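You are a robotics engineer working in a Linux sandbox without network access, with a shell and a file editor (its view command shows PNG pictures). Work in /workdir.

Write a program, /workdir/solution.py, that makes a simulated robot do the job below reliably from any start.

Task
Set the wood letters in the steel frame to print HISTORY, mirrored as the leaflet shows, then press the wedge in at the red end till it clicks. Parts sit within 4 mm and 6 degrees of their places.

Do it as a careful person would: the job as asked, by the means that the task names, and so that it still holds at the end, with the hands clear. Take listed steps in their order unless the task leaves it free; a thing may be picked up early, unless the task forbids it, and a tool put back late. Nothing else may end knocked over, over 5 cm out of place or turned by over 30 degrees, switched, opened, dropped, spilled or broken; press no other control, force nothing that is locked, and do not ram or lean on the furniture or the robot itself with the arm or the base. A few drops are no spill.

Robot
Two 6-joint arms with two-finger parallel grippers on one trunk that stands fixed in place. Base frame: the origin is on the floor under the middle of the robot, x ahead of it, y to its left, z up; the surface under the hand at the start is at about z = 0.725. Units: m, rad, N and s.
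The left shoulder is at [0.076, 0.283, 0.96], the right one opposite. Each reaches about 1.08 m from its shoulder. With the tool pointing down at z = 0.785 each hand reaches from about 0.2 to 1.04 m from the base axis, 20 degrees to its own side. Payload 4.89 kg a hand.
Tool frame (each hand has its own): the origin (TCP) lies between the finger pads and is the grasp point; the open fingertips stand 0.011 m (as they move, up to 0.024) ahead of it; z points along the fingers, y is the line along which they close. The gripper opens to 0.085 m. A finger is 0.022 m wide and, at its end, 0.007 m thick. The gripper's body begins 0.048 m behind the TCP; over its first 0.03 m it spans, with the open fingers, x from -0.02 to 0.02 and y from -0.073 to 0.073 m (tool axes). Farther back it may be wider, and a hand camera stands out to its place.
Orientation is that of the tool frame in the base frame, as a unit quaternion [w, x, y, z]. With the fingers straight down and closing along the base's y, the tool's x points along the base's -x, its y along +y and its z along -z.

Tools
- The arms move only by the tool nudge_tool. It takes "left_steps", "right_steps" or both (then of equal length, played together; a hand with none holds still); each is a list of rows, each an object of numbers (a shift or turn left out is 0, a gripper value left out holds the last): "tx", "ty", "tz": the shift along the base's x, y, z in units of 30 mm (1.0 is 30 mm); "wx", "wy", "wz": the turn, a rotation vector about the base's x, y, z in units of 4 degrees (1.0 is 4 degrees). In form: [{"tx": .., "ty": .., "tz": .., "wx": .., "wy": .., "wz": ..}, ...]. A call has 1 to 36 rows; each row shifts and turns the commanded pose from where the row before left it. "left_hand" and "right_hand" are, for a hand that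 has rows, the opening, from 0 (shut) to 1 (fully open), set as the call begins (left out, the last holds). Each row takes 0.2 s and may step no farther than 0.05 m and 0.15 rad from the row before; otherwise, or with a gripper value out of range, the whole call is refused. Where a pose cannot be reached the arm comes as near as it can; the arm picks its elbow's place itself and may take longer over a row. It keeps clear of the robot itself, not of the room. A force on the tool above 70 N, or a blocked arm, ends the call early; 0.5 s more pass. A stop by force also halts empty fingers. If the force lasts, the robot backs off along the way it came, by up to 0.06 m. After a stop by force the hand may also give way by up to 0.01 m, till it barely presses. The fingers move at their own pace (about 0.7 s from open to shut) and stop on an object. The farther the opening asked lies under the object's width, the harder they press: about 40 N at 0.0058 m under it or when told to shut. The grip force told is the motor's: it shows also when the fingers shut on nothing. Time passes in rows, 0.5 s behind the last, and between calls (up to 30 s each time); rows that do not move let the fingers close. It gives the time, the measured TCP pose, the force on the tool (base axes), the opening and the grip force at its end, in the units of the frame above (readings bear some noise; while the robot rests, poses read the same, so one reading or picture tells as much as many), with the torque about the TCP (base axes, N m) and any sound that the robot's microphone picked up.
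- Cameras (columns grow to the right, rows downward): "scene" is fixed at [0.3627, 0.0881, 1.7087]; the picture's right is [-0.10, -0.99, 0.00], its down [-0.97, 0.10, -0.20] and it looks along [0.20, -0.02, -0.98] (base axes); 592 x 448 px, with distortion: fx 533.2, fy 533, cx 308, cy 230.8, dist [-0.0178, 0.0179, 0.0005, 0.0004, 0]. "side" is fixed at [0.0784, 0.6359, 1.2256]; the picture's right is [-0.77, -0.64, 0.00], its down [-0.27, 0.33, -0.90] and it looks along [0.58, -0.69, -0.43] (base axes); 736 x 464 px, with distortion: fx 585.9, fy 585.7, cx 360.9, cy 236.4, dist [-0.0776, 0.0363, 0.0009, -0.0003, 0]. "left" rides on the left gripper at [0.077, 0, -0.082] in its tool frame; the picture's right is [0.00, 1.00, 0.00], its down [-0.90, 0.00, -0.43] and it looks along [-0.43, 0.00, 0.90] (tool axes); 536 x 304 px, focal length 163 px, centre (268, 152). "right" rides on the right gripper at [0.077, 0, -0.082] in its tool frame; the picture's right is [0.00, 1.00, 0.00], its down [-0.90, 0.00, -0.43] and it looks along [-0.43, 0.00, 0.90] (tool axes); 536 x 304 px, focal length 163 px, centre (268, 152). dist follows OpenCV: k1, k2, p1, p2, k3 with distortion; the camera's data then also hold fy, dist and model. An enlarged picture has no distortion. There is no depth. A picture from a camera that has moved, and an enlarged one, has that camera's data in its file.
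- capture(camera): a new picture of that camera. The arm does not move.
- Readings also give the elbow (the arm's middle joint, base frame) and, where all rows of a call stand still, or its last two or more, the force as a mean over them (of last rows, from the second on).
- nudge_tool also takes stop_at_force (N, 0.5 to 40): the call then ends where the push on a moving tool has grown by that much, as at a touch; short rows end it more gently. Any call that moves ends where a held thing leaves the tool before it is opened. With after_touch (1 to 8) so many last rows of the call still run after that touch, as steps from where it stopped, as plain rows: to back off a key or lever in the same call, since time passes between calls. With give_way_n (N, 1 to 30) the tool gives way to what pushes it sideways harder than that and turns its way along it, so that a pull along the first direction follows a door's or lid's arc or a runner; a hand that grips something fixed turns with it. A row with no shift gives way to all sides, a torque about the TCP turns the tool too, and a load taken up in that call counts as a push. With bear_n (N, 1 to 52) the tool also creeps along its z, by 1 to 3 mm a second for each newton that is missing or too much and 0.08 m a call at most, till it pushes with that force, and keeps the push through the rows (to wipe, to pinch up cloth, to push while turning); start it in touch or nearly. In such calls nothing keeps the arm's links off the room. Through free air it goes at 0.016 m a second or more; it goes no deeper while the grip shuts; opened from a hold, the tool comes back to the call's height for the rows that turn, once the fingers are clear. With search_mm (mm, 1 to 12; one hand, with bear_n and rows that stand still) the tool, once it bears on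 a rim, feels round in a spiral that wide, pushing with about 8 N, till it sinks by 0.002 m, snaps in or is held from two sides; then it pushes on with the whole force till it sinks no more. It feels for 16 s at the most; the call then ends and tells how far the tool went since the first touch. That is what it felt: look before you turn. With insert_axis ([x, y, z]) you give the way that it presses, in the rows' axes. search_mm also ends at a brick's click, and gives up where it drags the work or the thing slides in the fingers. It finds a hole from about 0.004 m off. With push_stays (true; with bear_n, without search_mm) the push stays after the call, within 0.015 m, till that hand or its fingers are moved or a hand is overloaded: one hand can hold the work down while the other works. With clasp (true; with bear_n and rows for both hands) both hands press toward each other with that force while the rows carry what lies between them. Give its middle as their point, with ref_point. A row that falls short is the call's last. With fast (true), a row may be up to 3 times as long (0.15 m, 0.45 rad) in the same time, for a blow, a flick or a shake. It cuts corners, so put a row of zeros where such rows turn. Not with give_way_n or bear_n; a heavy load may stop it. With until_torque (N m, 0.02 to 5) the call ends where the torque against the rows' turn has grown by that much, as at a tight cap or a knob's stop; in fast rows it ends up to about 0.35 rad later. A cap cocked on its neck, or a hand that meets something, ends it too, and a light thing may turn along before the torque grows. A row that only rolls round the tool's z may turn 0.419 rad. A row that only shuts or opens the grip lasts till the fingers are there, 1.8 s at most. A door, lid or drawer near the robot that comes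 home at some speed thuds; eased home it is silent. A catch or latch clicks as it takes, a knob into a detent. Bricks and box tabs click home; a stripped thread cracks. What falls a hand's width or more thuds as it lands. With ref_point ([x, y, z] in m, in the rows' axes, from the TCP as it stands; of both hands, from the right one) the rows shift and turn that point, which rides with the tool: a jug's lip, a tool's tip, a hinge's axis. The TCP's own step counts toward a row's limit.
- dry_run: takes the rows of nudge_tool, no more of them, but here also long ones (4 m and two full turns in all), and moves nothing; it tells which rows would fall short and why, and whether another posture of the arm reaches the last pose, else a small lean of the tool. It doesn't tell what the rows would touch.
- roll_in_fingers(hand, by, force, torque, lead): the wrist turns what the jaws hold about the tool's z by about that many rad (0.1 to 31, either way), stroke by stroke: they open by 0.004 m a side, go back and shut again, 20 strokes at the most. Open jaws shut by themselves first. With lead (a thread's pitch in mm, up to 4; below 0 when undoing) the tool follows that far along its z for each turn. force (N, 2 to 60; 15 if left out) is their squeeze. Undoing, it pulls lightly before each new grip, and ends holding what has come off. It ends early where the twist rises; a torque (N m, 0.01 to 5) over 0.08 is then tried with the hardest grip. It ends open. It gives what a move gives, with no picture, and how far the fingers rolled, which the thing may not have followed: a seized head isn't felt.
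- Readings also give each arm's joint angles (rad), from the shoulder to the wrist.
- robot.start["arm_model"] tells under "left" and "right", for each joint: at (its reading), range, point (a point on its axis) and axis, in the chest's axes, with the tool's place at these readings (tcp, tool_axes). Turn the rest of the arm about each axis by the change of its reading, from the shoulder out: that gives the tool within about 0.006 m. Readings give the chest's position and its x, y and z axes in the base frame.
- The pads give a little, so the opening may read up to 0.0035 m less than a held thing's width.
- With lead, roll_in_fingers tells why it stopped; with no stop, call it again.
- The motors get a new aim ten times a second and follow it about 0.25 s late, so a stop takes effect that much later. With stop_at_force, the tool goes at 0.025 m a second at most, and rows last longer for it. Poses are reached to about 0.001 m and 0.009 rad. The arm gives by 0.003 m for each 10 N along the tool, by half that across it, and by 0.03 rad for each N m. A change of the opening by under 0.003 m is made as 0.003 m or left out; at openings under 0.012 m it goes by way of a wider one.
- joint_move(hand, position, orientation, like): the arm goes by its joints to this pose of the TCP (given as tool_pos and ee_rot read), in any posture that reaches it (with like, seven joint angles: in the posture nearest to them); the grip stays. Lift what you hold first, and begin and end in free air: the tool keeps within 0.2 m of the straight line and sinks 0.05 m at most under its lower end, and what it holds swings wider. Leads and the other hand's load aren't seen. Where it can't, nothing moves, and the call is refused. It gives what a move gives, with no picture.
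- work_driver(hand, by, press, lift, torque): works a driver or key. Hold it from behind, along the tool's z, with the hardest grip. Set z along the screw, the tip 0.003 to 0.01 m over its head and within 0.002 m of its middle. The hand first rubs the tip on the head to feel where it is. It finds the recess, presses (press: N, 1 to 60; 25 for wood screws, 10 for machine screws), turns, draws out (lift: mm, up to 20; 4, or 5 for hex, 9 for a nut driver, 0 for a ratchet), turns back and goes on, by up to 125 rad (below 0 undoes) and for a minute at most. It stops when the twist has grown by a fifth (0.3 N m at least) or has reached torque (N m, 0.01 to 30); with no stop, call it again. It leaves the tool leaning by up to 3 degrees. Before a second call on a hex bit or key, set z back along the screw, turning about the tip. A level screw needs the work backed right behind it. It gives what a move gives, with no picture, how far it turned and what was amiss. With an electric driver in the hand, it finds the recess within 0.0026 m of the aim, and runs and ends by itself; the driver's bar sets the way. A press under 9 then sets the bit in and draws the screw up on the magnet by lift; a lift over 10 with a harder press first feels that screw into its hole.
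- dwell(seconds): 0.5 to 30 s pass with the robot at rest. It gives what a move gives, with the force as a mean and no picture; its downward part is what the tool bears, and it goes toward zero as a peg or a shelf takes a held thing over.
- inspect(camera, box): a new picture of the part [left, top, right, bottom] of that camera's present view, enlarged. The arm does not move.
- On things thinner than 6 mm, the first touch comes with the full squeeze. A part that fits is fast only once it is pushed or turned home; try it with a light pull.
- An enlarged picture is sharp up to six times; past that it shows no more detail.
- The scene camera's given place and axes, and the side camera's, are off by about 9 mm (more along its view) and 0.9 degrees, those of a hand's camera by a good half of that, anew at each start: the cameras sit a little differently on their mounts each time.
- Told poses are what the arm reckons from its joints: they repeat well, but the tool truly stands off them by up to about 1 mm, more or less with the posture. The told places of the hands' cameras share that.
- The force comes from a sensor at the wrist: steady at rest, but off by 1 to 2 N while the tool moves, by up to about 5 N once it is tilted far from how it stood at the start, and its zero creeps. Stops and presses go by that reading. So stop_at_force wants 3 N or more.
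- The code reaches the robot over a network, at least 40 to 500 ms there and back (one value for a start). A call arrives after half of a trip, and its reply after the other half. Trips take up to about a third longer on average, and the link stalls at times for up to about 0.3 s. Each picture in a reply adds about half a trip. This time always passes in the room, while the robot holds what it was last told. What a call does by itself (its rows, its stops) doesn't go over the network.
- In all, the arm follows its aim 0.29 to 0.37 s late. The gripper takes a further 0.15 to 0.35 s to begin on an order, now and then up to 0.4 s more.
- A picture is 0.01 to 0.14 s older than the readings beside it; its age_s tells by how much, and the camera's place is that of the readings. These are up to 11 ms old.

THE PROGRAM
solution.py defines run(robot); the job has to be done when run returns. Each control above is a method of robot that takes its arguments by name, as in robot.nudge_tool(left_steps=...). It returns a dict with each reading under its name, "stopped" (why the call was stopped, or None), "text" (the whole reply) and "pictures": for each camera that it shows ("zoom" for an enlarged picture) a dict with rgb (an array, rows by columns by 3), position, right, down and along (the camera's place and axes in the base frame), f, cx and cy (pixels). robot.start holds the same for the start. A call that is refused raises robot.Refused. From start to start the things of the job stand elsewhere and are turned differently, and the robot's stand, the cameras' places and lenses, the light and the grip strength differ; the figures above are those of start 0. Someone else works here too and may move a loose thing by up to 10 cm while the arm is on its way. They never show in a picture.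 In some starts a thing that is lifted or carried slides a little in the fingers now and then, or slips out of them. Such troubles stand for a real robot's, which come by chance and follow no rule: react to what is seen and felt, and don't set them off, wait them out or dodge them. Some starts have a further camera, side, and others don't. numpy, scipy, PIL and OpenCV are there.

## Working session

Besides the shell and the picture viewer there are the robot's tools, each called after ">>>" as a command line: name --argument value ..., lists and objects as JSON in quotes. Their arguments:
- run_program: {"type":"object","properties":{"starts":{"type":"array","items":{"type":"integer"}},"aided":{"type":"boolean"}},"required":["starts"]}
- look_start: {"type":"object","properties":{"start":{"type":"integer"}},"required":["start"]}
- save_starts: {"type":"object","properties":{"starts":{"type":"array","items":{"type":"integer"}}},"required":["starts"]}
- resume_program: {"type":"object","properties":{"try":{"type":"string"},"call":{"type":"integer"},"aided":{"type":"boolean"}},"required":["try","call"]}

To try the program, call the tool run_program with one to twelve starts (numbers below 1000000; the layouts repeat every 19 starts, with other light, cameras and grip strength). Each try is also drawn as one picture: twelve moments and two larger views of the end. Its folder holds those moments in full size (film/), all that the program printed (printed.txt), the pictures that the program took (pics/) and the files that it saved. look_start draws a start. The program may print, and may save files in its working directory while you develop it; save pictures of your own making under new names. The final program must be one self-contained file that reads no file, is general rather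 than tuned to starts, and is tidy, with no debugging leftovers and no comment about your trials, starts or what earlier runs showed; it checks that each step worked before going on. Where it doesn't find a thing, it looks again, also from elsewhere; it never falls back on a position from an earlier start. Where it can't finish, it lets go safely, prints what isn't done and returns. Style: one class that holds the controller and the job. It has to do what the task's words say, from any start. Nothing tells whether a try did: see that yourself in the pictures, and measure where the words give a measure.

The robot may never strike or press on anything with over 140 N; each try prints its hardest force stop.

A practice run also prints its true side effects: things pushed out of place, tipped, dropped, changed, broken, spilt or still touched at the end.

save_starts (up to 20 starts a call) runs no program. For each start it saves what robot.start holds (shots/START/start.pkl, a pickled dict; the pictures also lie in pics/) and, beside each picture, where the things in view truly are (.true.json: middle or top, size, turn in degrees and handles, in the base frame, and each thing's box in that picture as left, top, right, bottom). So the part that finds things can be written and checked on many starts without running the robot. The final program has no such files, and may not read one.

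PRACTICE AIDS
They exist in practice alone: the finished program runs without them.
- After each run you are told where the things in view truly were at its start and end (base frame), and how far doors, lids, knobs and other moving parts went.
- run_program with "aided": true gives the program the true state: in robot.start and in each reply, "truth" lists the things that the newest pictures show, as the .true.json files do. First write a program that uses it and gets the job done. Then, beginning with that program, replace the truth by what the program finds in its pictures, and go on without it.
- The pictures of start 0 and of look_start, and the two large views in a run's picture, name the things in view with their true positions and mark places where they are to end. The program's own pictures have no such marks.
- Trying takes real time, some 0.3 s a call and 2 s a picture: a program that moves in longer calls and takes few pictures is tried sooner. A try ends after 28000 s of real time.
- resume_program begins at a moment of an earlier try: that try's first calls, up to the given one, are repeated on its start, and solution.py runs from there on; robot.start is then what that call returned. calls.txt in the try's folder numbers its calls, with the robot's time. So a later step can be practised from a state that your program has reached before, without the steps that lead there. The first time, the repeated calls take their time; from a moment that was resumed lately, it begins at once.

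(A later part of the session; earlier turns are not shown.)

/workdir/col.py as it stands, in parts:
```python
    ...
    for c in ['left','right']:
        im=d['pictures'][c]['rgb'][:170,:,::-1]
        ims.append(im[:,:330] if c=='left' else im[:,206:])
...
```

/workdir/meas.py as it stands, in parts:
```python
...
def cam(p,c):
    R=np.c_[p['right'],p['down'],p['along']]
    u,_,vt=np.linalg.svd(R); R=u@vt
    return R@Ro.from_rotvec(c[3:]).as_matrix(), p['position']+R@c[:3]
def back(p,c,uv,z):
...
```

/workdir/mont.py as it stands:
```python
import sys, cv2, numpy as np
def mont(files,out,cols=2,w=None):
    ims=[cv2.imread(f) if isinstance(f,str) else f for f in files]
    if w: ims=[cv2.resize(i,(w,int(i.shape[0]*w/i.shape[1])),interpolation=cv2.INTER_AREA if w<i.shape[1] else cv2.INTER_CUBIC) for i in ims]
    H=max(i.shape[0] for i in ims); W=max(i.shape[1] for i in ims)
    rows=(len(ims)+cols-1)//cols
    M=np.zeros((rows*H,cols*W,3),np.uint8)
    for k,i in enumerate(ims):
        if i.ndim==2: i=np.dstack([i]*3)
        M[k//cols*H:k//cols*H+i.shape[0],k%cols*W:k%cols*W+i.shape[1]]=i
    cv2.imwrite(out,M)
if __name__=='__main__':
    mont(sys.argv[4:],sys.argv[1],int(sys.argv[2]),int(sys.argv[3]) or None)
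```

View /tmp/a.png

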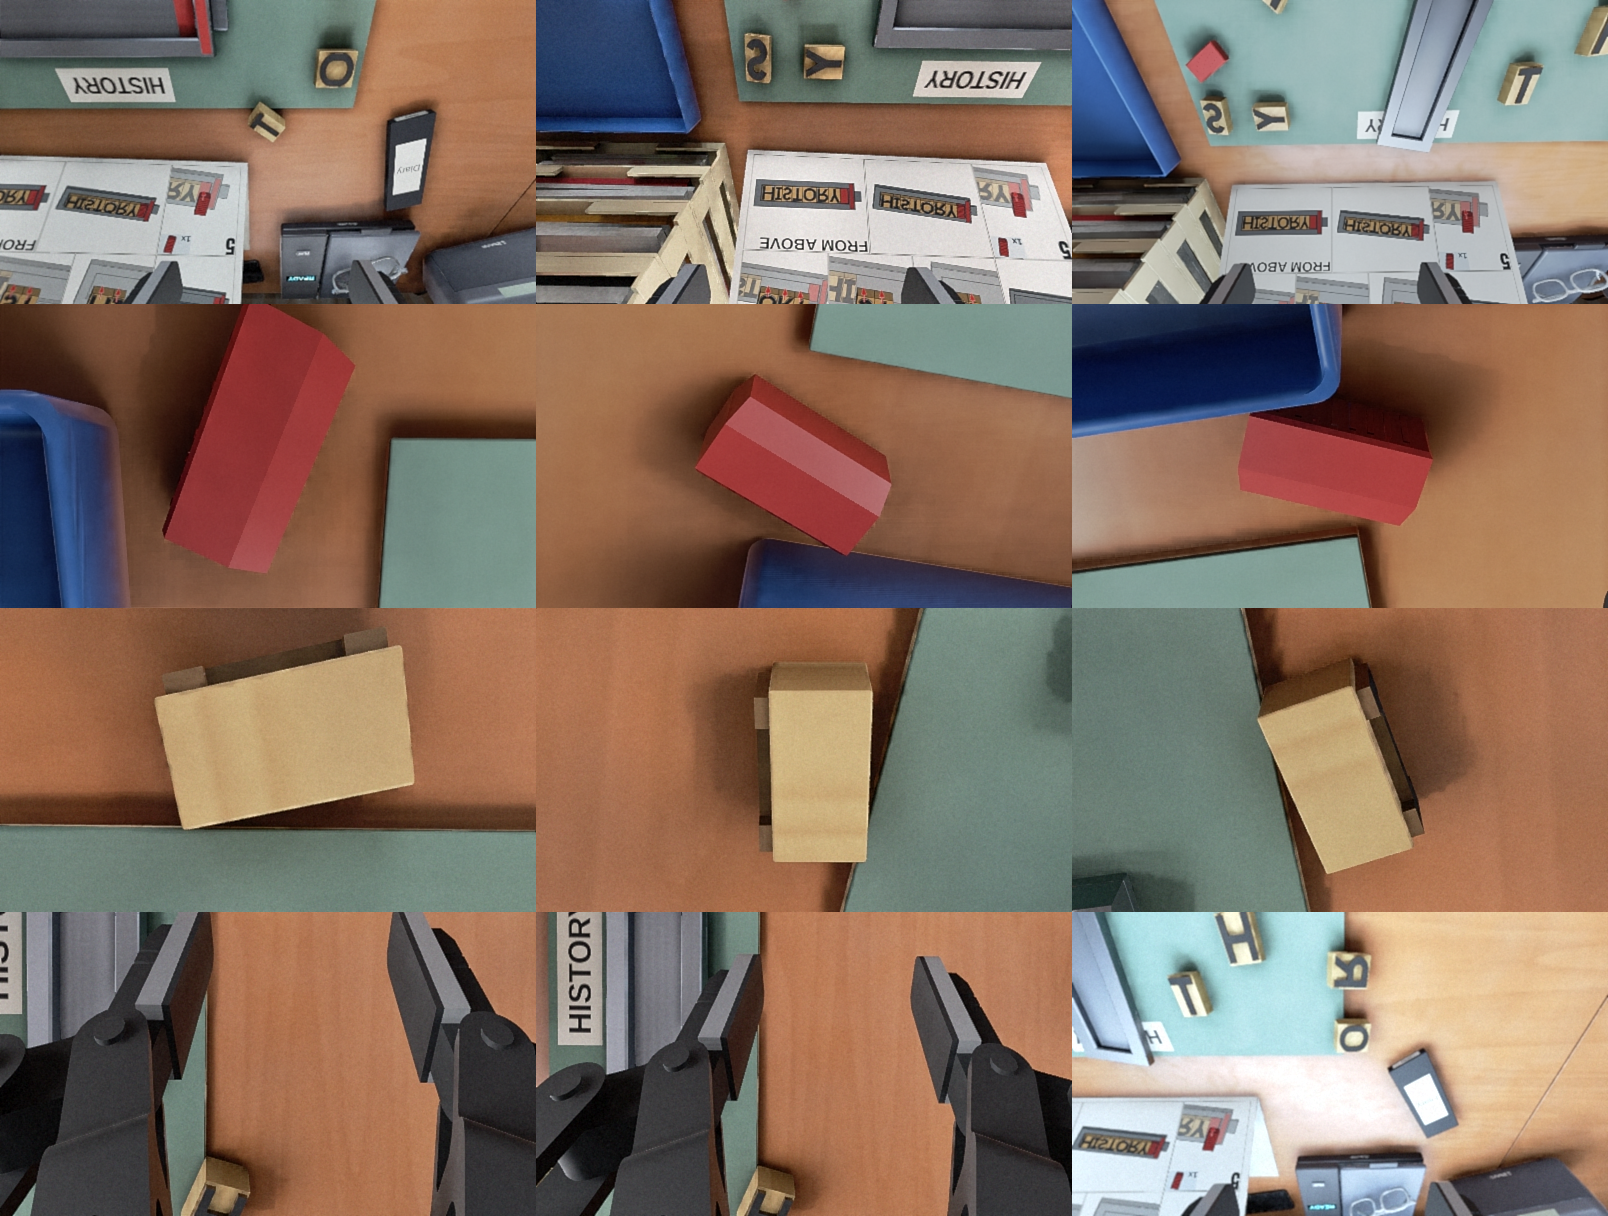

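```bash
cd /workdir
cat > p1_head.py <<'E'
"""Sets the wood letters HISTORY in the steel frame and locks them with the red wedge.

Everything is measured with the hand cameras, by fitting edge models of the parts to enlarged
pictures. Poses are 4 x 4 matrices in the base frame; units are m, rad and N.
"""
from itertools import product
from types import SimpleNamespace

import cv2
import numpy as np
from scipy.optimize import least_squares
from scipy.spatial.transform import Rotation

MM = 0.001
DEG = np.pi / 180
X, Y, Z = np.eye(3)

# A part's origin is the middle of its body; x runs along the line of type, y to the head of the
# letter and z out of its face.
WORD = "HISTORY"
WEDGE = "wedge"
PARTS = (*WORD, WEDGE)
WIDTH = {name: mm * MM for name, mm in zip(PARTS, (32, 18, 24, 26, 34, 30, 28, 20))}
LENGTH, BODY, RELIEF = 40 * MM, 20 * MM, 3 * MM
REVERSIBLE = ("H", "I", "S", "O", WEDGE)

# The frame's origin is under the middle of its slot; the red end lies toward -x.
FRAME = "frame"
SLOT = np.array([107.3, 20.45]) * MM
OUTSIDE = SLOT + 16 * MM
FLOOR, RIM = 4 * MM, 14 * MM
STRIPE = np.array([[-120.6, -33.6], [-110.4, 33.6]]) * MM
PATCH = np.array([[-106.9, -20.0], [-86.9, 20.0]]) * MM

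DESK, BOARD = 0.725, 0.731
TRAY_HEIGHT, LEAFLET_SLOPE = 45 * MM, 63 * DEG
WORK_AREA = np.array([[0.30, -0.56], [0.86, 0.56]])

SIDE = {"left": 1, "right": -1}
FULL_OPENING = 0.085
PAD_WIDTH = 22 * MM
TRAVEL_HEIGHT = 0.825

# Pictures are held as (log brightness, log red/green, log blue/green). These mixtures of the three
# rise across the outline of a letter's inked face, and into red paint.
OFF_INK = np.array([0.35, 1.0, -1.0], np.float32)
REDNESS = np.array([0.0, 1.0, 1.0], np.float32)
PLAIN_EDGE, INK_EDGE, RED_EDGE = range(3)


class Unfinished(Exception):
    """The job cannot be carried on."""


def make_pose(position=(0, 0, 0), axes=np.eye(3)):
    pose = np.eye(4)
    pose[:3, :3], pose[:3, 3] = axes, position
    return pose


def turn(vector):
    return Rotation.from_rotvec(vector).as_matrix()


def turn_between(start, end):
    """The rotation vector that takes one pose's axes to another's."""
    return Rotation.from_matrix(end[:3, :3] @ start[:3, :3].T).as_rotvec()


def swing(start, end):
    """The shortest rotation vector that takes one direction to another."""
    axis = np.cross(start, end)
    return axis / max(np.linalg.norm(axis), 1e-9) * np.arctan2(np.linalg.norm(axis), start @ end)


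def shifted(pose, shift=(0, 0, 0), rotation=(0, 0, 0)):
    """The pose shifted, and turned about its own origin, in base axes."""
    return make_pose(pose[:3, 3] + shift, turn(rotation) @ pose[:3, :3])


def carry(pose, points):
    return points @ pose[:3, :3].T + pose[:3, 3]


def wrap(angle):
    return (angle + np.pi) % (2 * np.pi) - np.pi


def pointing_down(yaw, tilt=0.0):
    """Tool axes with the fingers down; a positive tilt lifts the camera."""
    return turn(yaw * Z) @ np.diag([-1.0, 1.0, -1.0]) @ turn(tilt * Y)


def grid(*axes):
    return np.array(list(product(*axes)), float)


def rectangle(low, high):
    return [(low[0], low[1]), (high[0], low[1]), (high[0], high[1]), (low[0], high[1])]


def box(low, high):
    """A box as its pose and its half sizes."""
    low, high = np.array(low, float), np.array(high, float)
    return make_pose((low + high) / 2), np.abs(high - low) / 2


def box_distance(points, solid):
    """How far each point lies outside the box; negative inside it."""
    pose, half = solid
    over = np.abs((points - pose[:3, 3]) @ pose[:3, :3]) - half
    return np.linalg.norm(np.maximum(over, 0), axis=-1) + np.minimum(over.max(-1), 0)


def hidden(points, eye, solids):
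    """Which points have one of the boxes between them and the eye."""
    result = np.zeros(len(points), bool)
    for pose, half in solids:
        start = (points - pose[:3, 3]) @ pose[:3, :3]
        way = (eye - points) @ pose[:3, :3] + 1e-12
        ends = (-half - start) / way, (half - start) / way
        enter, leave = np.minimum(*ends).max(1), np.maximum(*ends).min(1)
        result |= (enter < leave) & (leave > 0) & (enter < 1)
    return result


def glyph_outlines(letter):
    """The outlines of a letter's mirrored face, each running with the ink on its left."""
    def arc(centre, radii, first, last):
        angles = np.radians(np.linspace(first, last, abs(last - first) // 15 + 1))
        return [tuple(p) for p in centre + radii * np.c_[np.cos(angles), np.sin(angles)]]

    def with_half_turn(points):
        return points + [(-x, -y) for x, y in points]

    def with_mirror(points):
        return points + [(-x, y) for x, y in points[::-1]]

    outlines = {
        "H": [with_mirror([(8, -3.25), (8, -18), (14.5, -18), (14.5, 18), (8, 18), (8, 3.25)])],
        "I": [with_mirror([(7.5, -18), (7.5, -11.5), (3.25, -11.5), (3.25, 11.5), (7.5, 11.5), (7.5, 18)])],
        "S": [with_half_turn(arc((0, 7.375), (10.5, 10.625), -90, 160) + arc((0, 7.375), (4, 4.125), 160, -90))],
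        "T": [with_mirror([(3.25, -18), (3.25, 11.5), (11.5, 11.5), (11.5, 18)])],
        "O": [with_half_turn(arc((0, 4), (15.5, 14), 0, 180)), with_half_turn(arc((0, 4), (9, 7.5), 180, 0))],
        "R": [[(-13.5, -18), (-6, -18), (1.9, -4.5), (7, -4.5), (7, -18), (13.5, -18), (13.5, 18)]
              + arc((-2.25, 6.75), (11.25, 11.25), 90, 253),
              [(7, 11.5), (7, 2)] + arc((-2.25, 6.75), (4.75, 4.75), 270, 90)],
        "Y": [with_mirror([(3.25, -18), (3.25, -2.5), (12.5, 18), (5.5, 18), (0, 5.8)])],
    }
    return [np.array(outline) * MM for outline in outlines[letter]]


def edge_points(start, end, face, other_face, kind, spacing):
    """Rows of (point, direction, the normals of the two faces that meet there, kind of edge)."""
    length = np.linalg.norm(end - start)
    count = int(round(length / spacing))
    return [np.r_[start + (end - start) * (k + 0.5) / count, (end - start) / length, face, other_face, kind]
            for k in range(count)]


def outline_edges(outline, height, kind=PLAIN_EDGE, spacing=2 * MM):
    """Edge points round a level outline that faces up."""
    corners = np.c_[outline, np.full(len(outline), height)]
    rows = []
    for start, end in zip(corners, np.roll(corners, -1, 0)):
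        if np.any(start != end):
            outward = np.cross(end - start, Z) / np.linalg.norm(end - start)
            rows += edge_points(start, end, Z, outward, kind, spacing)
    return rows


def prism_edges(profile, spacing=3 * MM):
    """Edge points of a part's body, from its profile in x and z."""
    corners = np.insert(np.array(profile, float), 1, 0, axis=1)
    sides = np.roll(corners, -1, 0) - corners
    normals = np.cross(Y, sides) / np.linalg.norm(sides, axis=1)[:, None]
    half, rows = Y * LENGTH / 2, []
    for k, corner in enumerate(corners):
        rows += edge_points(corner - half, corner + half, normals[k - 1], normals[k], PLAIN_EDGE, spacing)
        for sign in (-1, 1):
            start = corner + sign * half
            rows += edge_points(start, start + sides[k], sign * Y, normals[k], PLAIN_EDGE, spacing)
    return rows


def build_model(name):
    """The edges of a part or of the frame, and the boxes that it fills."""
    if name == FRAME:
        rows = outline_edges(rectangle(*STRIPE), RIM, RED_EDGE)
        rows += [row for row in outline_edges(rectangle(*PATCH), FLOOR, RED_EDGE) if row[9] > 0.5]
        for half, height, sense in ((OUTSIDE, RIM - MM, 1), (OUTSIDE - MM, RIM, 1),
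                                    (SLOT + 1.5 * MM, RIM, -1), (SLOT, RIM - 1.5 * MM, -1)):
            rows += outline_edges(rectangle(-half, half)[::sense], height, spacing=4 * MM)
        solids = [box((*-OUTSIDE, 0), (*OUTSIDE, FLOOR)),
                  box((-OUTSIDE[0] - 16 * MM, -13 * MM, 0), (-OUTSIDE[0], 13 * MM, 9 * MM))]
        for sign in (-1, 1):
            solids += [box((-OUTSIDE[0], sign * SLOT[1], 0), (OUTSIDE[0], sign * OUTSIDE[1], RIM)),
                       box((sign * SLOT[0], -OUTSIDE[1], 0), (sign * OUTSIDE[0], OUTSIDE[1], RIM))]
        cores = [(pose, half - 1.6 * MM) for pose, half in solids]
    else:
        half = np.array([WIDTH[name], LENGTH, BODY]) / 2
        if name == WEDGE:
            side = [(6.5, -10), (10, -2), (10, 9), (9, 10)]
            rows = prism_edges(np.array(side + [(-x, z) for x, z in side[::-1]]) * MM)
            solids, cores = [box(-half, half)], []
        else:
            rows = prism_edges(rectangle(-half[::2], half[::2]))
            for outline in glyph_outlines(name):
                rows += outline_edges(outline, BODY / 2 + RELIEF, INK_EDGE, 1.5 * MM)
            solids, cores = [box(-half, half + RELIEF * Z)], [box(0.3 * MM - half, half - 0.3 * MM)]
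    rows = np.array(rows)
    return SimpleNamespace(points=rows[:, :3], along=rows[:, 3:6], face=rows[:, 6:9], other_face=rows[:, 9:12],
                           kind=rows[:, 12].astype(int), solids=solids, cores=cores)


def paint(outlines, low, high, pixel):
    """A picture of filled outlines over a rectangle, with x along its columns and y along its rows."""
    size = np.round((np.array(high) - low) / pixel).astype(int)
    corner = (np.array(low) + high - size * pixel) / 2
    fine = np.zeros(size[::-1] * 8, np.float32)
    cv2.fillPoly(fine, [np.round((np.array(o) - corner) / pixel * 8).astype(np.int32) for o in outlines], 1)
    return cv2.GaussianBlur(cv2.resize(fine, tuple(size.tolist()), interpolation=cv2.INTER_AREA), (0, 0), 0.7)


def tip_reach(opening):
    """How far the fingertips stand ahead of the TCP."""
    return np.interp(opening, (0, 0.025, 0.04, 0.051, 0.07, 0.085), (23.7, 23.6, 22.0, 20.4, 16.0, 10.6)) * MM


def hand_solids(opening):
    """Boxes that enclose the gripper, its camera and the wrist, in the tool frame; the fingers come first."""
    tip, inner, solids = tip_reach(opening), opening / 2, []
    for half_width, thickness, first, last in ((11, 7, 0, 38), (9, 14, 8, 45), (14, 22, 40, 70)):
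        for sign in (-1, 1):
            solids.append(box((-half_width * MM, sign * inner, tip - last * MM),
                              (half_width * MM, sign * (inner + thickness * MM), tip - first * MM)))
    span = 0.062 + 0.011 * opening / FULL_OPENING
    return solids + [box((-0.02, -span, -0.078), (0.02, span, -0.048)),
                     box((-0.04, -0.045, -0.28), (0.04, 0.045, -0.078)),
                     box((0.058, -0.022, -0.122), (0.104, 0.022, -0.074))]


E
cat > p2_see.py <<'E'
class Typesetter:
    """The controller and the job."""

    def __init__(self, robot):
        self.robot = robot
        self.reading = robot.start
        self.models = {name: build_model(name) for name in (*PARTS, FRAME)}
        self.lens, self.mount, self.aim, self.shoulder = {}, {}, {}, {}
        for hand in SIDE:
            picture, arm = robot.start["pictures"][hand], robot.start["arm_model"][hand]
            self.lens[hand] = SimpleNamespace(
                f=picture["f"], centre=np.array([picture["cx"], picture["cy"]]),
                size=np.array(picture["rgb"].shape[1::-1]),
                on_tool=np.linalg.inv(self.tool(hand)) @ self.told_camera(picture))
            self.mount[hand] = np.eye(4)    # the camera's true place, seen from its told one
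            self.aim[hand] = self.tool(hand)
            pivot = np.array(arm["point"][0])
            self.shoulder[hand] = (pivot + robot.start["chest position"], (arm["tcp"] - pivot) @ arm["axis"][1])
        self.poses = {}         # where the frame and the loose parts are
        self.seated = {}        # where the set parts are, in the frame's own axes
        self.hints = {}         # places that may hold a part whose face was not seen
        self.furniture = []     # boxes round the leaflet and the tray
        self.overviews = []
        self.held = None        # the part in a hand: name, hand and pose in the tool frame
        self.locked = False

    # ---------------------------------------------------------------- what is where

    def pose_of(self, name):
        if self.held and self.held.name == name:
            return self.tool(self.held.hand) @ self.held.grip
        if name in self.seated:
            return self.poses[FRAME] @ self.seated[name]
        return self.poses.get(name)

    def solids(self, without=()):
        """The boxes filled by the frame and the parts."""
        return [(self.pose_of(name) @ pose, half) for name, model in self.models.items()
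                if name not in without and self.pose_of(name) is not None for pose, half in model.solids]

    # ---------------------------------------------------------------- pictures

    @staticmethod
    def told_camera(picture):
        axes = np.column_stack([picture["right"], picture["down"], picture["along"]])
        return make_pose(picture["position"], Rotation.from_matrix(axes).as_matrix())

    def snap(self, hand, centre, half_height):
        """An enlarged picture of that part of a hand camera's view (in its pixels)."""
        size = self.lens[hand].size
        half = size / size[1] * np.clip(half_height, size[1] / 12, size[1] / 2)
        centre = np.clip(centre, half, size - half)
        corners = [int(round(value)) for value in (*(centre - half), *(centre + half))]
        return self.develop(hand, self.robot.inspect(camera=hand, box=corners)["pictures"]["zoom"])

    def develop(self, hand, picture):
        red, green, blue = cv2.split(np.log(cv2.GaussianBlur(picture["rgb"].astype(np.float32), (0, 0), 1) + 8))
        tool = self.tool(hand)
        return SimpleNamespace(
            hand=hand, told=self.told_camera(picture), f=picture["f"], size=np.array(red.shape[::-1]),
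            centre=np.array([picture["cx"], picture["cy"]]),
            colour=np.dstack([(red + green + blue) / 3, red - green, blue - green]),
            fingers=[(tool @ pose, half) for pose, half in hand_solids(self.opening(hand))[:7]])

    def look(self, hand, point, radius):
        """An enlarged picture of what lies within the radius round the point."""
        lens = self.lens[hand]
        seen = carry(np.linalg.inv(self.tool(hand) @ lens.on_tool @ self.mount[hand]), point)
        return self.snap(hand, lens.centre + lens.f * seen[:2] / seen[2], lens.f * radius / seen[2])

    def camera(self, view):
        return view.told @ self.mount[view.hand]

    def project(self, view, points):
        camera = self.camera(view)
        seen = (points - camera[:3, 3]) @ camera[:3, :3]
        return view.centre + view.f * seen[..., :2] / np.maximum(seen[..., 2:], 0.01)

    def pixel_size(self, view, point):
        camera = self.camera(view)
        return (point - camera[:3, 3]) @ camera[:3, 2] / view.f

    @staticmethod
    def sample(image, pixels):
        """The image's values at a table of pixel positions; zero outside it."""
        return cv2.remap(image, pixels.astype(np.float32), None, cv2.INTER_LINEAR)

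    def plan_view(self, view, image, height, pixel, area=WORK_AREA, yaw=0.0):
        """The image as it lies on a level plane, with each pixel's place and whether it was seen."""
        axes = turn(yaw * Z)[:2, :2]
        corners = np.array(rectangle(*area)) @ axes
        steps = [np.arange(low, high, pixel) for low, high in zip(corners.min(0), corners.max(0))]
        places = np.dstack(np.meshgrid(*steps)) @ axes.T
        pixels = self.project(view, np.dstack([places, np.full(places.shape[:2], height)]))
        seen = np.all((pixels > 0) & (pixels < view.size - 1) & (places > area[0]) & (places < area[1]), axis=2)
        return self.sample(image, pixels), places, seen

    # ---------------------------------------------------------------- fitting the models

    def find_edges(self, name, view, pose, reach):
        """For each visible point of the model, the edges that cross its normal within the reach."""
        model, eye = self.models[name], self.camera(view)[:3, 3]
        points = carry(pose, model.points)
        toward = (eye - points) @ pose[:3, :3]
        toward /= np.linalg.norm(toward, axis=1)[:, None]
        facing, other_facing = (model.face * toward).sum(1), (model.other_face * toward).sum(1)
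        pixels = self.project(view, points)
        visible = (np.maximum(facing, other_facing) > 0.1) & np.all((pixels > 4) & (pixels < view.size - 5), 1)
        others = [(place, half - 0.8 * MM) for place, half in self.solids((name, *self.seated) if name == FRAME
                                                                          else (name,))]
        if name == FRAME:
            others += [(pose @ self.seated[part] @ place, half) for part in self.seated
                       for place, half in self.models[part].solids]
        others += [(pose @ place, half) for place, half in model.cores] + view.fingers
        visible[visible] = ~hidden(points[visible], eye, others)
        if visible.sum() < 8:
            return None

        points, pixels = points[visible], pixels[visible]
        along = self.project(view, points + 0.1 * MM * model.along[visible] @ pose[:3, :3].T) - pixels
        along /= np.linalg.norm(along, axis=1)[:, None]
        outward = np.c_[-along[:, 1], along[:, 0]]
        scale = self.pixel_size(view, points.mean(0))
        span = int(reach / scale) + 4
        offsets = np.arange(-span, span + 1)
        lines = np.clip(pixels[:, None] + offsets[:, None] * outward[:, None], 2, view.size - 3)
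        profile = np.mean([self.sample(view.colour, lines + k * along[:, None]) for k in (-2, 0, 2)], 0)
        slope = np.gradient(profile, axis=1)

        kind = np.where(facing > 0.2, model.kind, PLAIN_EDGE)[visible]
        strength = np.linalg.norm(slope, axis=2) / 0.025
        strength[kind == INK_EDGE] = slope[kind == INK_EDGE] @ OFF_INK / 0.04
        strength[kind == RED_EDGE] = slope[kind == RED_EDGE] @ -REDNESS / 0.03
        before, peak, after = strength[:, :-2], strength[:, 1:-1], strength[:, 2:]
        is_peak = (peak > before) & (peak >= after) & (peak > 0.4)
        bend = np.minimum(before - 2 * peak + after, -1e-6)
        return SimpleNamespace(
            view=view, points=model.points[visible], pixels=pixels, outward=outward, scale=scale, kind=kind,
            offset=offsets[1:-1] + is_peak * (before - after) / (2 * bend),
            weight=is_peak * peak ** 2 / (1 + peak ** 2))

    def pull(self, edges, pose, spread):
        """Each point's distance to the edges near it (pixels), their weight, and how the pose moves it."""
        points = carry(pose, edges.points)
        pixels = self.project(edges.view, points)
        gaps = edges.offset - ((pixels - edges.pixels) * edges.outward).sum(1)[:, None]
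        weights = edges.weight * np.exp(-0.5 * (gaps / max(spread / edges.scale, 1.0)) ** 2)
        total = weights.sum(1)
        rates = np.column_stack([((self.project(edges.view, points + 1e-5 * axis) - pixels) * edges.outward).sum(1)
                                 for axis in (X, Y, Z)]) / 1e-5
        return ((weights * gaps).sum(1) / (total + 1e-9), np.minimum(total, 1),
                np.c_[rates, np.cross(points - pose[:3, 3], rates)])

    def fit(self, name, views, guess, reach=3 * MM, freedom=(0.01, 0.01, 0.01, 0.3, 0.3, 0.3)):
        """The pose near the guess that lays the model on the views' edges, and the share of it that they bear out."""
        pose, stiffness = guess, np.diag(1 / np.square(freedom))
        for spread in (reach / 2, reach / 4, 0.4 * MM, 0.25 * MM):
            found = [edges for view in views if (edges := self.find_edges(name, view, pose, 3 * spread))]
            if not found:
                return guess, 0.0
            for _ in range(6):
                matrix = stiffness.copy()
                vector = stiffness @ np.r_[guess[:3, 3] - pose[:3, 3], turn_between(pose, guess)]
                for edges in found:
                    gaps, weights, rates = self.pull(edges, pose, spread)
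                    weights = weights * np.where(edges.kind == PLAIN_EDGE, 0.4, 1) / (1 + spread / edges.scale) ** 2
                    matrix += rates.T @ (rates * weights[:, None])
                    vector += rates.T @ (gaps * weights)
                step = np.linalg.solve(matrix, vector)
                pose = shifted(pose, step[:3], step[3:])
        support = np.concatenate([self.pull(edges, pose, 0.3 * MM)[1] for edges in found])
        return pose, support.sum() / (len(support) + 10)

    def edge_field(self, view, blur):
        """The strength and doubled direction of a view's edges, smeared over so many pixels."""
        across, down = (cv2.Sobel(view.colour, -1, *order, scale=1 / 8) for order in ((1, 0), (0, 1)))
        xx, xy, yy = (across * across).sum(2), (across * down).sum(2), (down * down).sum(2)
        field = np.dstack([xx - yy, 2 * xy]) / (xx + yy + 0.04 ** 2)[..., None]
        return cv2.GaussianBlur(field, (0, 0), blur)

    def search(self, name, views, guesses, shifts, step, tries=4, **options):
        """Tries every guess at every shift against the views' edges, and fits the most promising."""
        model = self.models[name]
        pick = slice(None, None, len(model.points) // 120 + 1)
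        fields = [self.edge_field(view, max(0.5 * step / self.pixel_size(view, guesses[0][:3, 3]), 1))
                  for view in views]
        ranked = []
        for guess in guesses:
            points = carry(guess, model.points[pick])
            votes, count = np.zeros(len(shifts)), 10
            for view, field in zip(views, fields):
                toward = (self.camera(view)[:3, 3] - points) @ guess[:3, :3]
                visible = (model.face[pick] * toward).sum(1) > 0
                visible |= (model.kind[pick] == PLAIN_EDGE) & ((model.other_face[pick] * toward).sum(1) > 0)
                if not visible.any():
                    continue
                ahead = points[visible] + 0.1 * MM * model.along[pick][visible] @ guess[:3, :3].T
                along = self.project(view, ahead) - self.project(view, points[visible])
                doubled = 2 * np.arctan2(along[:, 1], along[:, 0])
                values = self.sample(field, self.project(view, points[visible] + shifts[:, None]))
                votes -= values[..., 0] @ np.cos(doubled) + values[..., 1] @ np.sin(doubled)
                count += visible.sum()
            ranked.append((votes.max() / count, shifted(guess, shifts[votes.argmax()])))
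        ranked.sort(key=lambda entry: -entry[0])
        return max((self.fit(name, views, pose, reach=max(step, 2 * MM), **options) for _, pose in ranked[:tries]),
                   key=lambda result: result[1])

    def match_patterns(self, view, image, height, patterns, area=WORK_AREA, pixel=1.5 * MM):
        """Where each pattern lies best on a level plane, as (correlation, name, pose), best first."""
        image = cv2.GaussianBlur(image, (0, 0), max(0.4 * pixel / self.pixel_size(view, [*area.mean(0), height]), 0.3))
        matches = []
        for yaw in np.arange(0, np.pi, 7.5 * DEG):
            plan, places, seen = self.plan_view(view, image, height, pixel, area, yaw)
            plan += np.random.default_rng(0).normal(0, 0.03, plan.shape).astype(np.float32)
            for (name, shape), half_turns in product(patterns.items(), (0, 1)):
                if half_turns and name in REVERSIBLE:
                    continue
                pattern = np.rot90(paint(*shape, pixel), 2 * half_turns).copy()
                scores = cv2.matchTemplate(plan, pattern, cv2.TM_CCOEFF_NORMED)
                rows, columns = pattern.shape
                scores *= seen[rows // 2:, columns // 2:][:scores.shape[0], :scores.shape[1]]
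                for _ in range(3):
                    _, score, _, (column, row) = cv2.minMaxLoc(scores)
                    middle = (places[row, column] + places[row + rows - 1, column + columns - 1]) / 2
                    pose = make_pose((*middle, height), turn((yaw + half_turns * np.pi) * Z))
                    matches.append((score, name, pose @ make_pose((*-np.add(*shape[1:]) / 2, 0))))
                    cv2.circle(scores, (column, row), int(0.025 / pixel), 0, -1)
        return sorted(matches, key=lambda match: -match[0])

E
cat > off.py <<'E'
import pickle, numpy as np, cv2, time
from types import SimpleNamespace
src=''.join(open(f).read() for f in ['p1_head.py','p2_see.py'])
import os
for f in ['p2b_find.py','p3_move.py','p4_job.py']:
    if os.path.exists(f): src+=open(f).read()
exec(src)
from mont import mont
class Off(Typesetter):
    def __init__(s):
        s._tool=None
        super().__init__(SimpleNamespace(start=pickle.load(open('shots/0/start.pkl','rb'))))
    def tool(s,hand):
        if s._tool is not None: return s._tool
        q=s.reading[hand+'_ee_rot']; return make_pose(s.reading[hand+'_tool_pos'],Rotation.from_quat([*q[1:],q[0]]).as_matrix())
    def opening(s,hand): return s._w
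    def load(s,p):
        s._tool=make_pose(*p['tool']); s._w=p['width']
        v=s.develop(p['hand'],p); v.rgb=p['rgb']; return v
    def draw(s,view,items,k=1):
        im=cv2.resize(view.rgb[:,:,::-1],None,fx=k,fy=k,interpolation=cv2.INTER_CUBIC)
        for name,pose in items:
            e=s.find_edges(name,view,pose,1e-3)
            if e is None: continue
            w=s.pull(e,pose,0.3e-3)[1]
            for (u,v),ww in zip(e.pixels,w): cv2.circle(im,(int(((u+.5)*k-.5)*16),int(((v+.5)*k-.5)*16)),16,(0,255,0) if ww>0.4 else (0,0,255),-1,cv2.LINE_AA,4)
        return im
def desc(p):
    return f"{np.round(p[:3,3]*1000,1)} yaw {np.degrees(np.arctan2(p[1,0],p[0,0])):.1f} up {np.round(p[2,:3],3)}"
def tname(n): return {'wedge':'red locking wedge','frame':'steel type frame'}.get(n,'wood letter '+n.lower())
E
cat > t2.py <<'E'
from off import *
o=Off(); P=pickle.load(open('runs/005_start12/pics.pkl','rb'))
c=np.load('c12.npy'); o.mount['left']=make_pose(c[:3],turn(c[3:]))
T={'T':(0.634,0.106,-148),'O':(0.593,0.244,1),'R':(0.511,0.244,91),'H':(0.514,0.177,-83),'I':(0.476,-0.159,149),'wedge':(0.546,-0.257,36),'S':(0.6,-0.252,-94),'Y':(0.601,-0.184,-179)}
ims=[]
for k,(n,(x,y,a)) in enumerate(T.items()):
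    g=make_pose((x+.001,y-.001,0.742),turn((a+3)*DEG*Z))
    for p in P[15+3*k:18+3*k]:
        v=o.load(p); t=time.time(); pose,s=o.fit(n,[v],g); print(n,desc(pose),round(s,2),round(time.time()-t,2))
    ims.append(o.draw(v,[(n,pose)]))
g=make_pose((0.548,-0.0104,0.731),turn(-89*DEG*Z))
for k,p in enumerate(P[:15]):
    v=o.load(p); pose,s=o.fit(FRAME,[v],g,freedom=(.005,.005,.002,.01,.01,.05)); print(k,desc(pose),round(s,2))
    if k in (2,7,9,12): ims.append(o.draw(v,[(FRAME,pose)]))
mont(ims,'/tmp/a.png',3)
E
python3 t2.py
```

```text
T [633.5 106.3 740.1] yaw -147.6 up [0.005 0.008 1.   ] 0.84 0.02
T [634.1 106.9 740. ] yaw -147.6 up [-0.003  0.001  1.   ] 0.84 0.01
T [633.6 107.4 739.9] yaw -147.7 up [-0.002  0.003  1.   ] 0.86 0.01
O [592.4 243.8 740.3] yaw 1.2 up [ 0.    -0.006  1.   ] 0.85 0.02
O [593.  244.1 740.1] yaw 1.2 up [ 0.009 -0.002  1.   ] 0.82 0.01
O [592.3 244.5 740.4] yaw 1.2 up [-0.003  0.005  1.   ] 0.85 0.01
R [510.5 243.6 740.3] yaw 91.1 up [-0.005 -0.     1.   ] 0.85 0.01
R [510.8 243.8 740.5] yaw 91.0 up [-0.007 -0.004  1.   ] 0.83 0.01
R [510.3 244.  740.5] yaw 91.3 up [0.007 0.007 1.   ] 0.8 0.01
H [513.6 176.5 740.3] yaw -83.0 up [ 0.01  -0.004  1.   ] 0.81 0.01
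H [513.9 176.9 740.3] yaw -82.9 up [-0.002  0.005  1.   ] 0.84 0.01
H [513.2 177.2 740. ] yaw -82.8 up [-0.005 -0.004  1.   ] 0.83 0.01
I [ 475.7 -158.7  740.5] yaw 149.3 up [-0.002 -0.012  1.   ] 0.84 0.01
I [ 476.2 -158.5  740.4] yaw 148.9 up [-0.003  0.     1.   ] 0.79 0.01
I [ 475.6 -158.1  740.4] yaw 148.9 up [-0.002 -0.003  1.   ] 0.84 0.01
wedge [ 545.9 -255.8  741. ] yaw 36.5 up [0.004 0.01  1.   ] 0.76 0.01
wedge [ 547.1 -256.1  740.3] yaw 38.1 up [0.028 0.047 0.999] 0.69 0.01
wedge [ 545.  -260.   745.6] yaw 33.2 up [-0.039 -0.104  0.994] 0.69 0.01
S [ 600.5 -252.2  739.9] yaw -93.8 up [ 0.001 -0.001  1.   ] 0.84 0.01
S [ 600.5 -251.4  740.1] yaw -93.6 up [0.001 0.001 1.   ] 0.8 0.01
S [ 600.1 -251.1  740. ] yaw -93.4 up [-0.009 -0.01   1.   ] 0.81 0.01
Y [ 601.2 -183.8  739.9] yaw -178.9 up [-0.     0.006  1.   ] 0.83 0.01
Y [ 601.6 -183.5  740.4] yaw -179.1 up [-0.012  0.007  1.   ] 0.82 0.01
Y [ 601.1 -183.3  741. ] yaw -179.0 up [-0.005  0.001  1.   ] 0.8 0.01
0 [548.1 -10.  730.7] yaw -89.0 up [0.004 0.003 1.   ] 0.71
1 [547.7 -11.  731.8] yaw -88.8 up [-0.002 -0.     1.   ] 0.69
2 [548.2 -11.4 731.4] yaw -89.0 up [-0.002  0.003  1.   ] 0.69
3 [548.  -10.5 730.8] yaw -88.9 up [-0.001 -0.005  1.   ] 0.71
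4 [548.3 -12.2 731.4] yaw -88.9 up [-0.009  0.001  1.   ] 0.73
5 [548.2 -10.2 730.6] yaw -89.1 up [0.004 0.003 1.   ] 0.69
6 [548.1  -9.9 730.6] yaw -89.1 up [0.007 0.005 1.   ] 0.76
7 [548.1 -10.4 731.1] yaw -88.8 up [ 0.001 -0.001  1.   ] 0.71
8 [547.8  -9.9 731.1] yaw -88.9 up [ 0.002 -0.001  1.   ] 0.69
9 [548.2 -10.3 731. ] yaw -88.9 up [0.003 0.001 1.   ] 0.77
10 [547.7 -10.2 731. ] yaw -88.9 up [ 0.    -0.002  1.   ] 0.9
11 [547.8 -10.6 731.2] yaw -88.9 up [ 0.002 -0.     1.   ] 0.8
12 [548.6 -10.2 730.7] yaw -88.9 up [-0.002 -0.004  1.   ] 0.77
13 [549.9 -10.2 728.7] yaw -88.9 up [0.001 0.013 1.   ] 0.78
14 [548.7 -10.3 729.4] yaw -88.8 up [-0.02  0.    1.  ] 0.74
```

```bash
cd /workdir
cat > t3.py <<'E'
from off import *
import off
o=Off(); P=pickle.load(open('runs/005_start12/pics.pkl','rb'))
c=np.load('c12.npy'); o.mount['left']=make_pose(c[:3],turn(c[3:]))
T={'T':(0.634,0.106,-148),'O':(0.593,0.244,1),'R':(0.511,0.244,91),'H':(0.514,0.177,-83),'I':(0.476,-0.159,149),'S':(0.6,-0.252,-94),'Y':(0.601,-0.184,-179)}
idx=dict(zip('TORHIwSY',range(8)))
# fit on ink only, then regress body-edge residuals on (half width, half length, top, bottom) and glyph growth
A=[];b=[];G=[]
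for n,(x,y,a) in T.items():
    m=o.models[n]; full=dict(vars(m)); k=m.kind==INK_EDGE
    for p in P[15+3*idx[n]:18+3*idx[n]]:
        v=o.load(p)
        for f in ['points','along','face','other_face','kind']: setattr(m,f,full[f][k])
        pose,s=o.fit(n,[v],make_pose((x,y,0.741),turn(a*DEG*Z)),freedom=(.01,.01,.01,.001,.001,.3))
        vars(m).update(full)
        e=o.find_edges(n,v,pose,1.5e-3); g,w,r=o.pull(e,pose,0.4e-3)
        pl=e.kind==PLAIN_EDGE; ro=r[:,:3]@pose[:3,:3]; q=e.points
        print(n,desc(pose),round(s,2),'ink growth mm',round((g*w)[~pl].sum()/w[~pl].sum()*e.scale*1000,3))
        J=np.c_[ro[:,0]*np.sign(q[:,0])*(abs(abs(q[:,0])-WIDTH[n]/2)<1e-6),ro[:,1]*np.sign(q[:,1])*(abs(abs(q[:,1])-.02)<1e-6),ro[:,2]*(abs(q[:,2]-.01)<1e-6),ro[:,2]*(abs(q[:,2]+.01)<1e-6)]
        A.append((J*w[:,None])[pl]); b.append((g*w)[pl])
print('body corrections',np.linalg.lstsq(np.vstack(A),np.concatenate(b),rcond=None)[0]*1000)
# wedge: profile search
W=[]
for s in [18,17,4,8,15,14]:
    Q,tr=pickle.load(open(f'runs/006_start{s}/pics.pkl','rb')); t=tr['red locking wedge']
    for p in Q[4:7]:
        v=o.load(p); 
        gs=[make_pose(t['centre'],turn((t['yaw']+d)*DEG*Z)@turn(r*DEG*Y)) for r in ([0] if t['tilt']<45 else [90,-90]) for d in (0,)]
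        if 0<t['tilt']<45: continue
        pose,sc=o.search(WEDGE,[v],gs,grid(*[np.arange(-8,8.1,1)*MM]*2,[-.004,0,.004]),1.5*MM,freedom=(.01,.01,.01,.02,.02,.03))
        W.append((v,pose)); 
def setw(side):
    rows=np.array(prism_edges(np.array(side+[(-x,z) for x,z in side[::-1]])*MM)); m=o.models[WEDGE]
    m.points,m.along,m.face,m.other_face,m.kind=rows[:,:3],rows[:,3:6],rows[:,6:9],rows[:,9:12],rows[:,12].astype(int)
x=np.array([6.5,-2,10,9,9.,10,-10])
def f(x):
    setw([(x[0],x[6]),(x[2],x[1]),(x[2],x[3]),(x[4],x[5])])
    return np.mean([o.fit(WEDGE,[v],p,reach=2e-3,freedom=(.01,.01,.01,.02,.02,.03))[1] for v,p in W])
best=f(x)
for it in range(2):
  for i in range(7):
    for d in (-1,-.5,-.25,.25,.5,1):
        y=x.copy(); y[i]+=d
        if y[4]>=y[2] or y[3]>=y[5]: continue
        s=f(y)
        if s>best: best,x=s,y
  print(x,best)
f(x)
mont([o.draw(v,[(WEDGE,o.fit(WEDGE,[v],p,reach=2e-3)[0])])[:,100:440] for v,p in W[:8]],'/tmp/a.png',4)
E
python3 t3.py
```

```text
T [633.5 106.5 740.3] yaw -147.6 up [0. 0. 1.] 0.81 ink growth mm 0.018
T [633.9 106.9 740.3] yaw -147.6 up [-0. -0.  1.] 0.82 ink growth mm 0.033
T [633.6 107.4 739.9] yaw -147.7 up [-0.  0.  1.] 0.83 ink growth mm 0.014
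O [592.3 244.1 740.7] yaw 1.2 up [ 0. -0.  1.] 0.82 ink growth mm 0.045
O [592.6 244.1 740.4] yaw 1.1 up [ 0. -0.  1.] 0.82 ink growth mm 0.053
O [592.3 244.3 740.7] yaw 1.1 up [-0.  0.  1.] 0.85 ink growth mm 0.037
R [510.5 243.8 740.5] yaw 91.1 up [-0. -0.  1.] 0.83 ink growth mm 0.035
R [510.6 243.9 740.6] yaw 91.1 up [-0. -0.  1.] 0.82 ink growth mm 0.037
R [510.4 244.  740.4] yaw 91.0 up [0. 0. 1.] 0.8 ink growth mm 0.044
H [513.5 176.8 740.6] yaw -82.9 up [ 0. -0.  1.] 0.8 ink growth mm 0.059
H [513.7 176.9 740.4] yaw -82.9 up [-0.  0.  1.] 0.84 ink growth mm 0.032
H [513.3 177.1 740.1] yaw -82.9 up [-0. -0.  1.] 0.82 ink growth mm 0.031
I [ 475.7 -158.9  740.2] yaw 149.0 up [-0. -0.  1.] 0.81 ink growth mm 0.027
I [ 476.  -158.5  740.6] yaw 149.0 up [-0.  0.  1.] 0.76 ink growth mm 0.062
I [ 475.6 -158.1  740.4] yaw 148.9 up [ 0. -0.  1.] 0.78 ink growth mm 0.048
S [ 600.5 -252.2  739.9] yaw -93.6 up [0. 0. 1.] 0.79 ink growth mm 0.063
S [ 600.4 -251.4  740.2] yaw -93.4 up [ 0. -0.  1.] 0.76 ink growth mm 0.097
S [ 600.2 -251.2  739.9] yaw -93.6 up [-0. -0.  1.] 0.75 ink growth mm 0.104
Y [ 600.7 -182.9  741.4] yaw -178.8 up [-0. -0.  1.] 0.77 ink growth mm -0.009
Y [ 600.5 -183.3  741.5] yaw -178.9 up [-0.  0.  1.] 0.75 ink growth mm 0.033
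Y [ 600.6 -183.9  742.4] yaw -179.0 up [-0.  0.  1.] 0.77 ink growth mm 0.011
body corrections [-0.0659633  -0.06628932 -0.01563418 -0.11745678]
[  5.    -3.75  10.25   8.75   9.25  10.   -10.25] 0.6101609451278468
[  5.    -3.5   10.25   8.5    9.25  10.   -10.25] 0.6128818076334651
```

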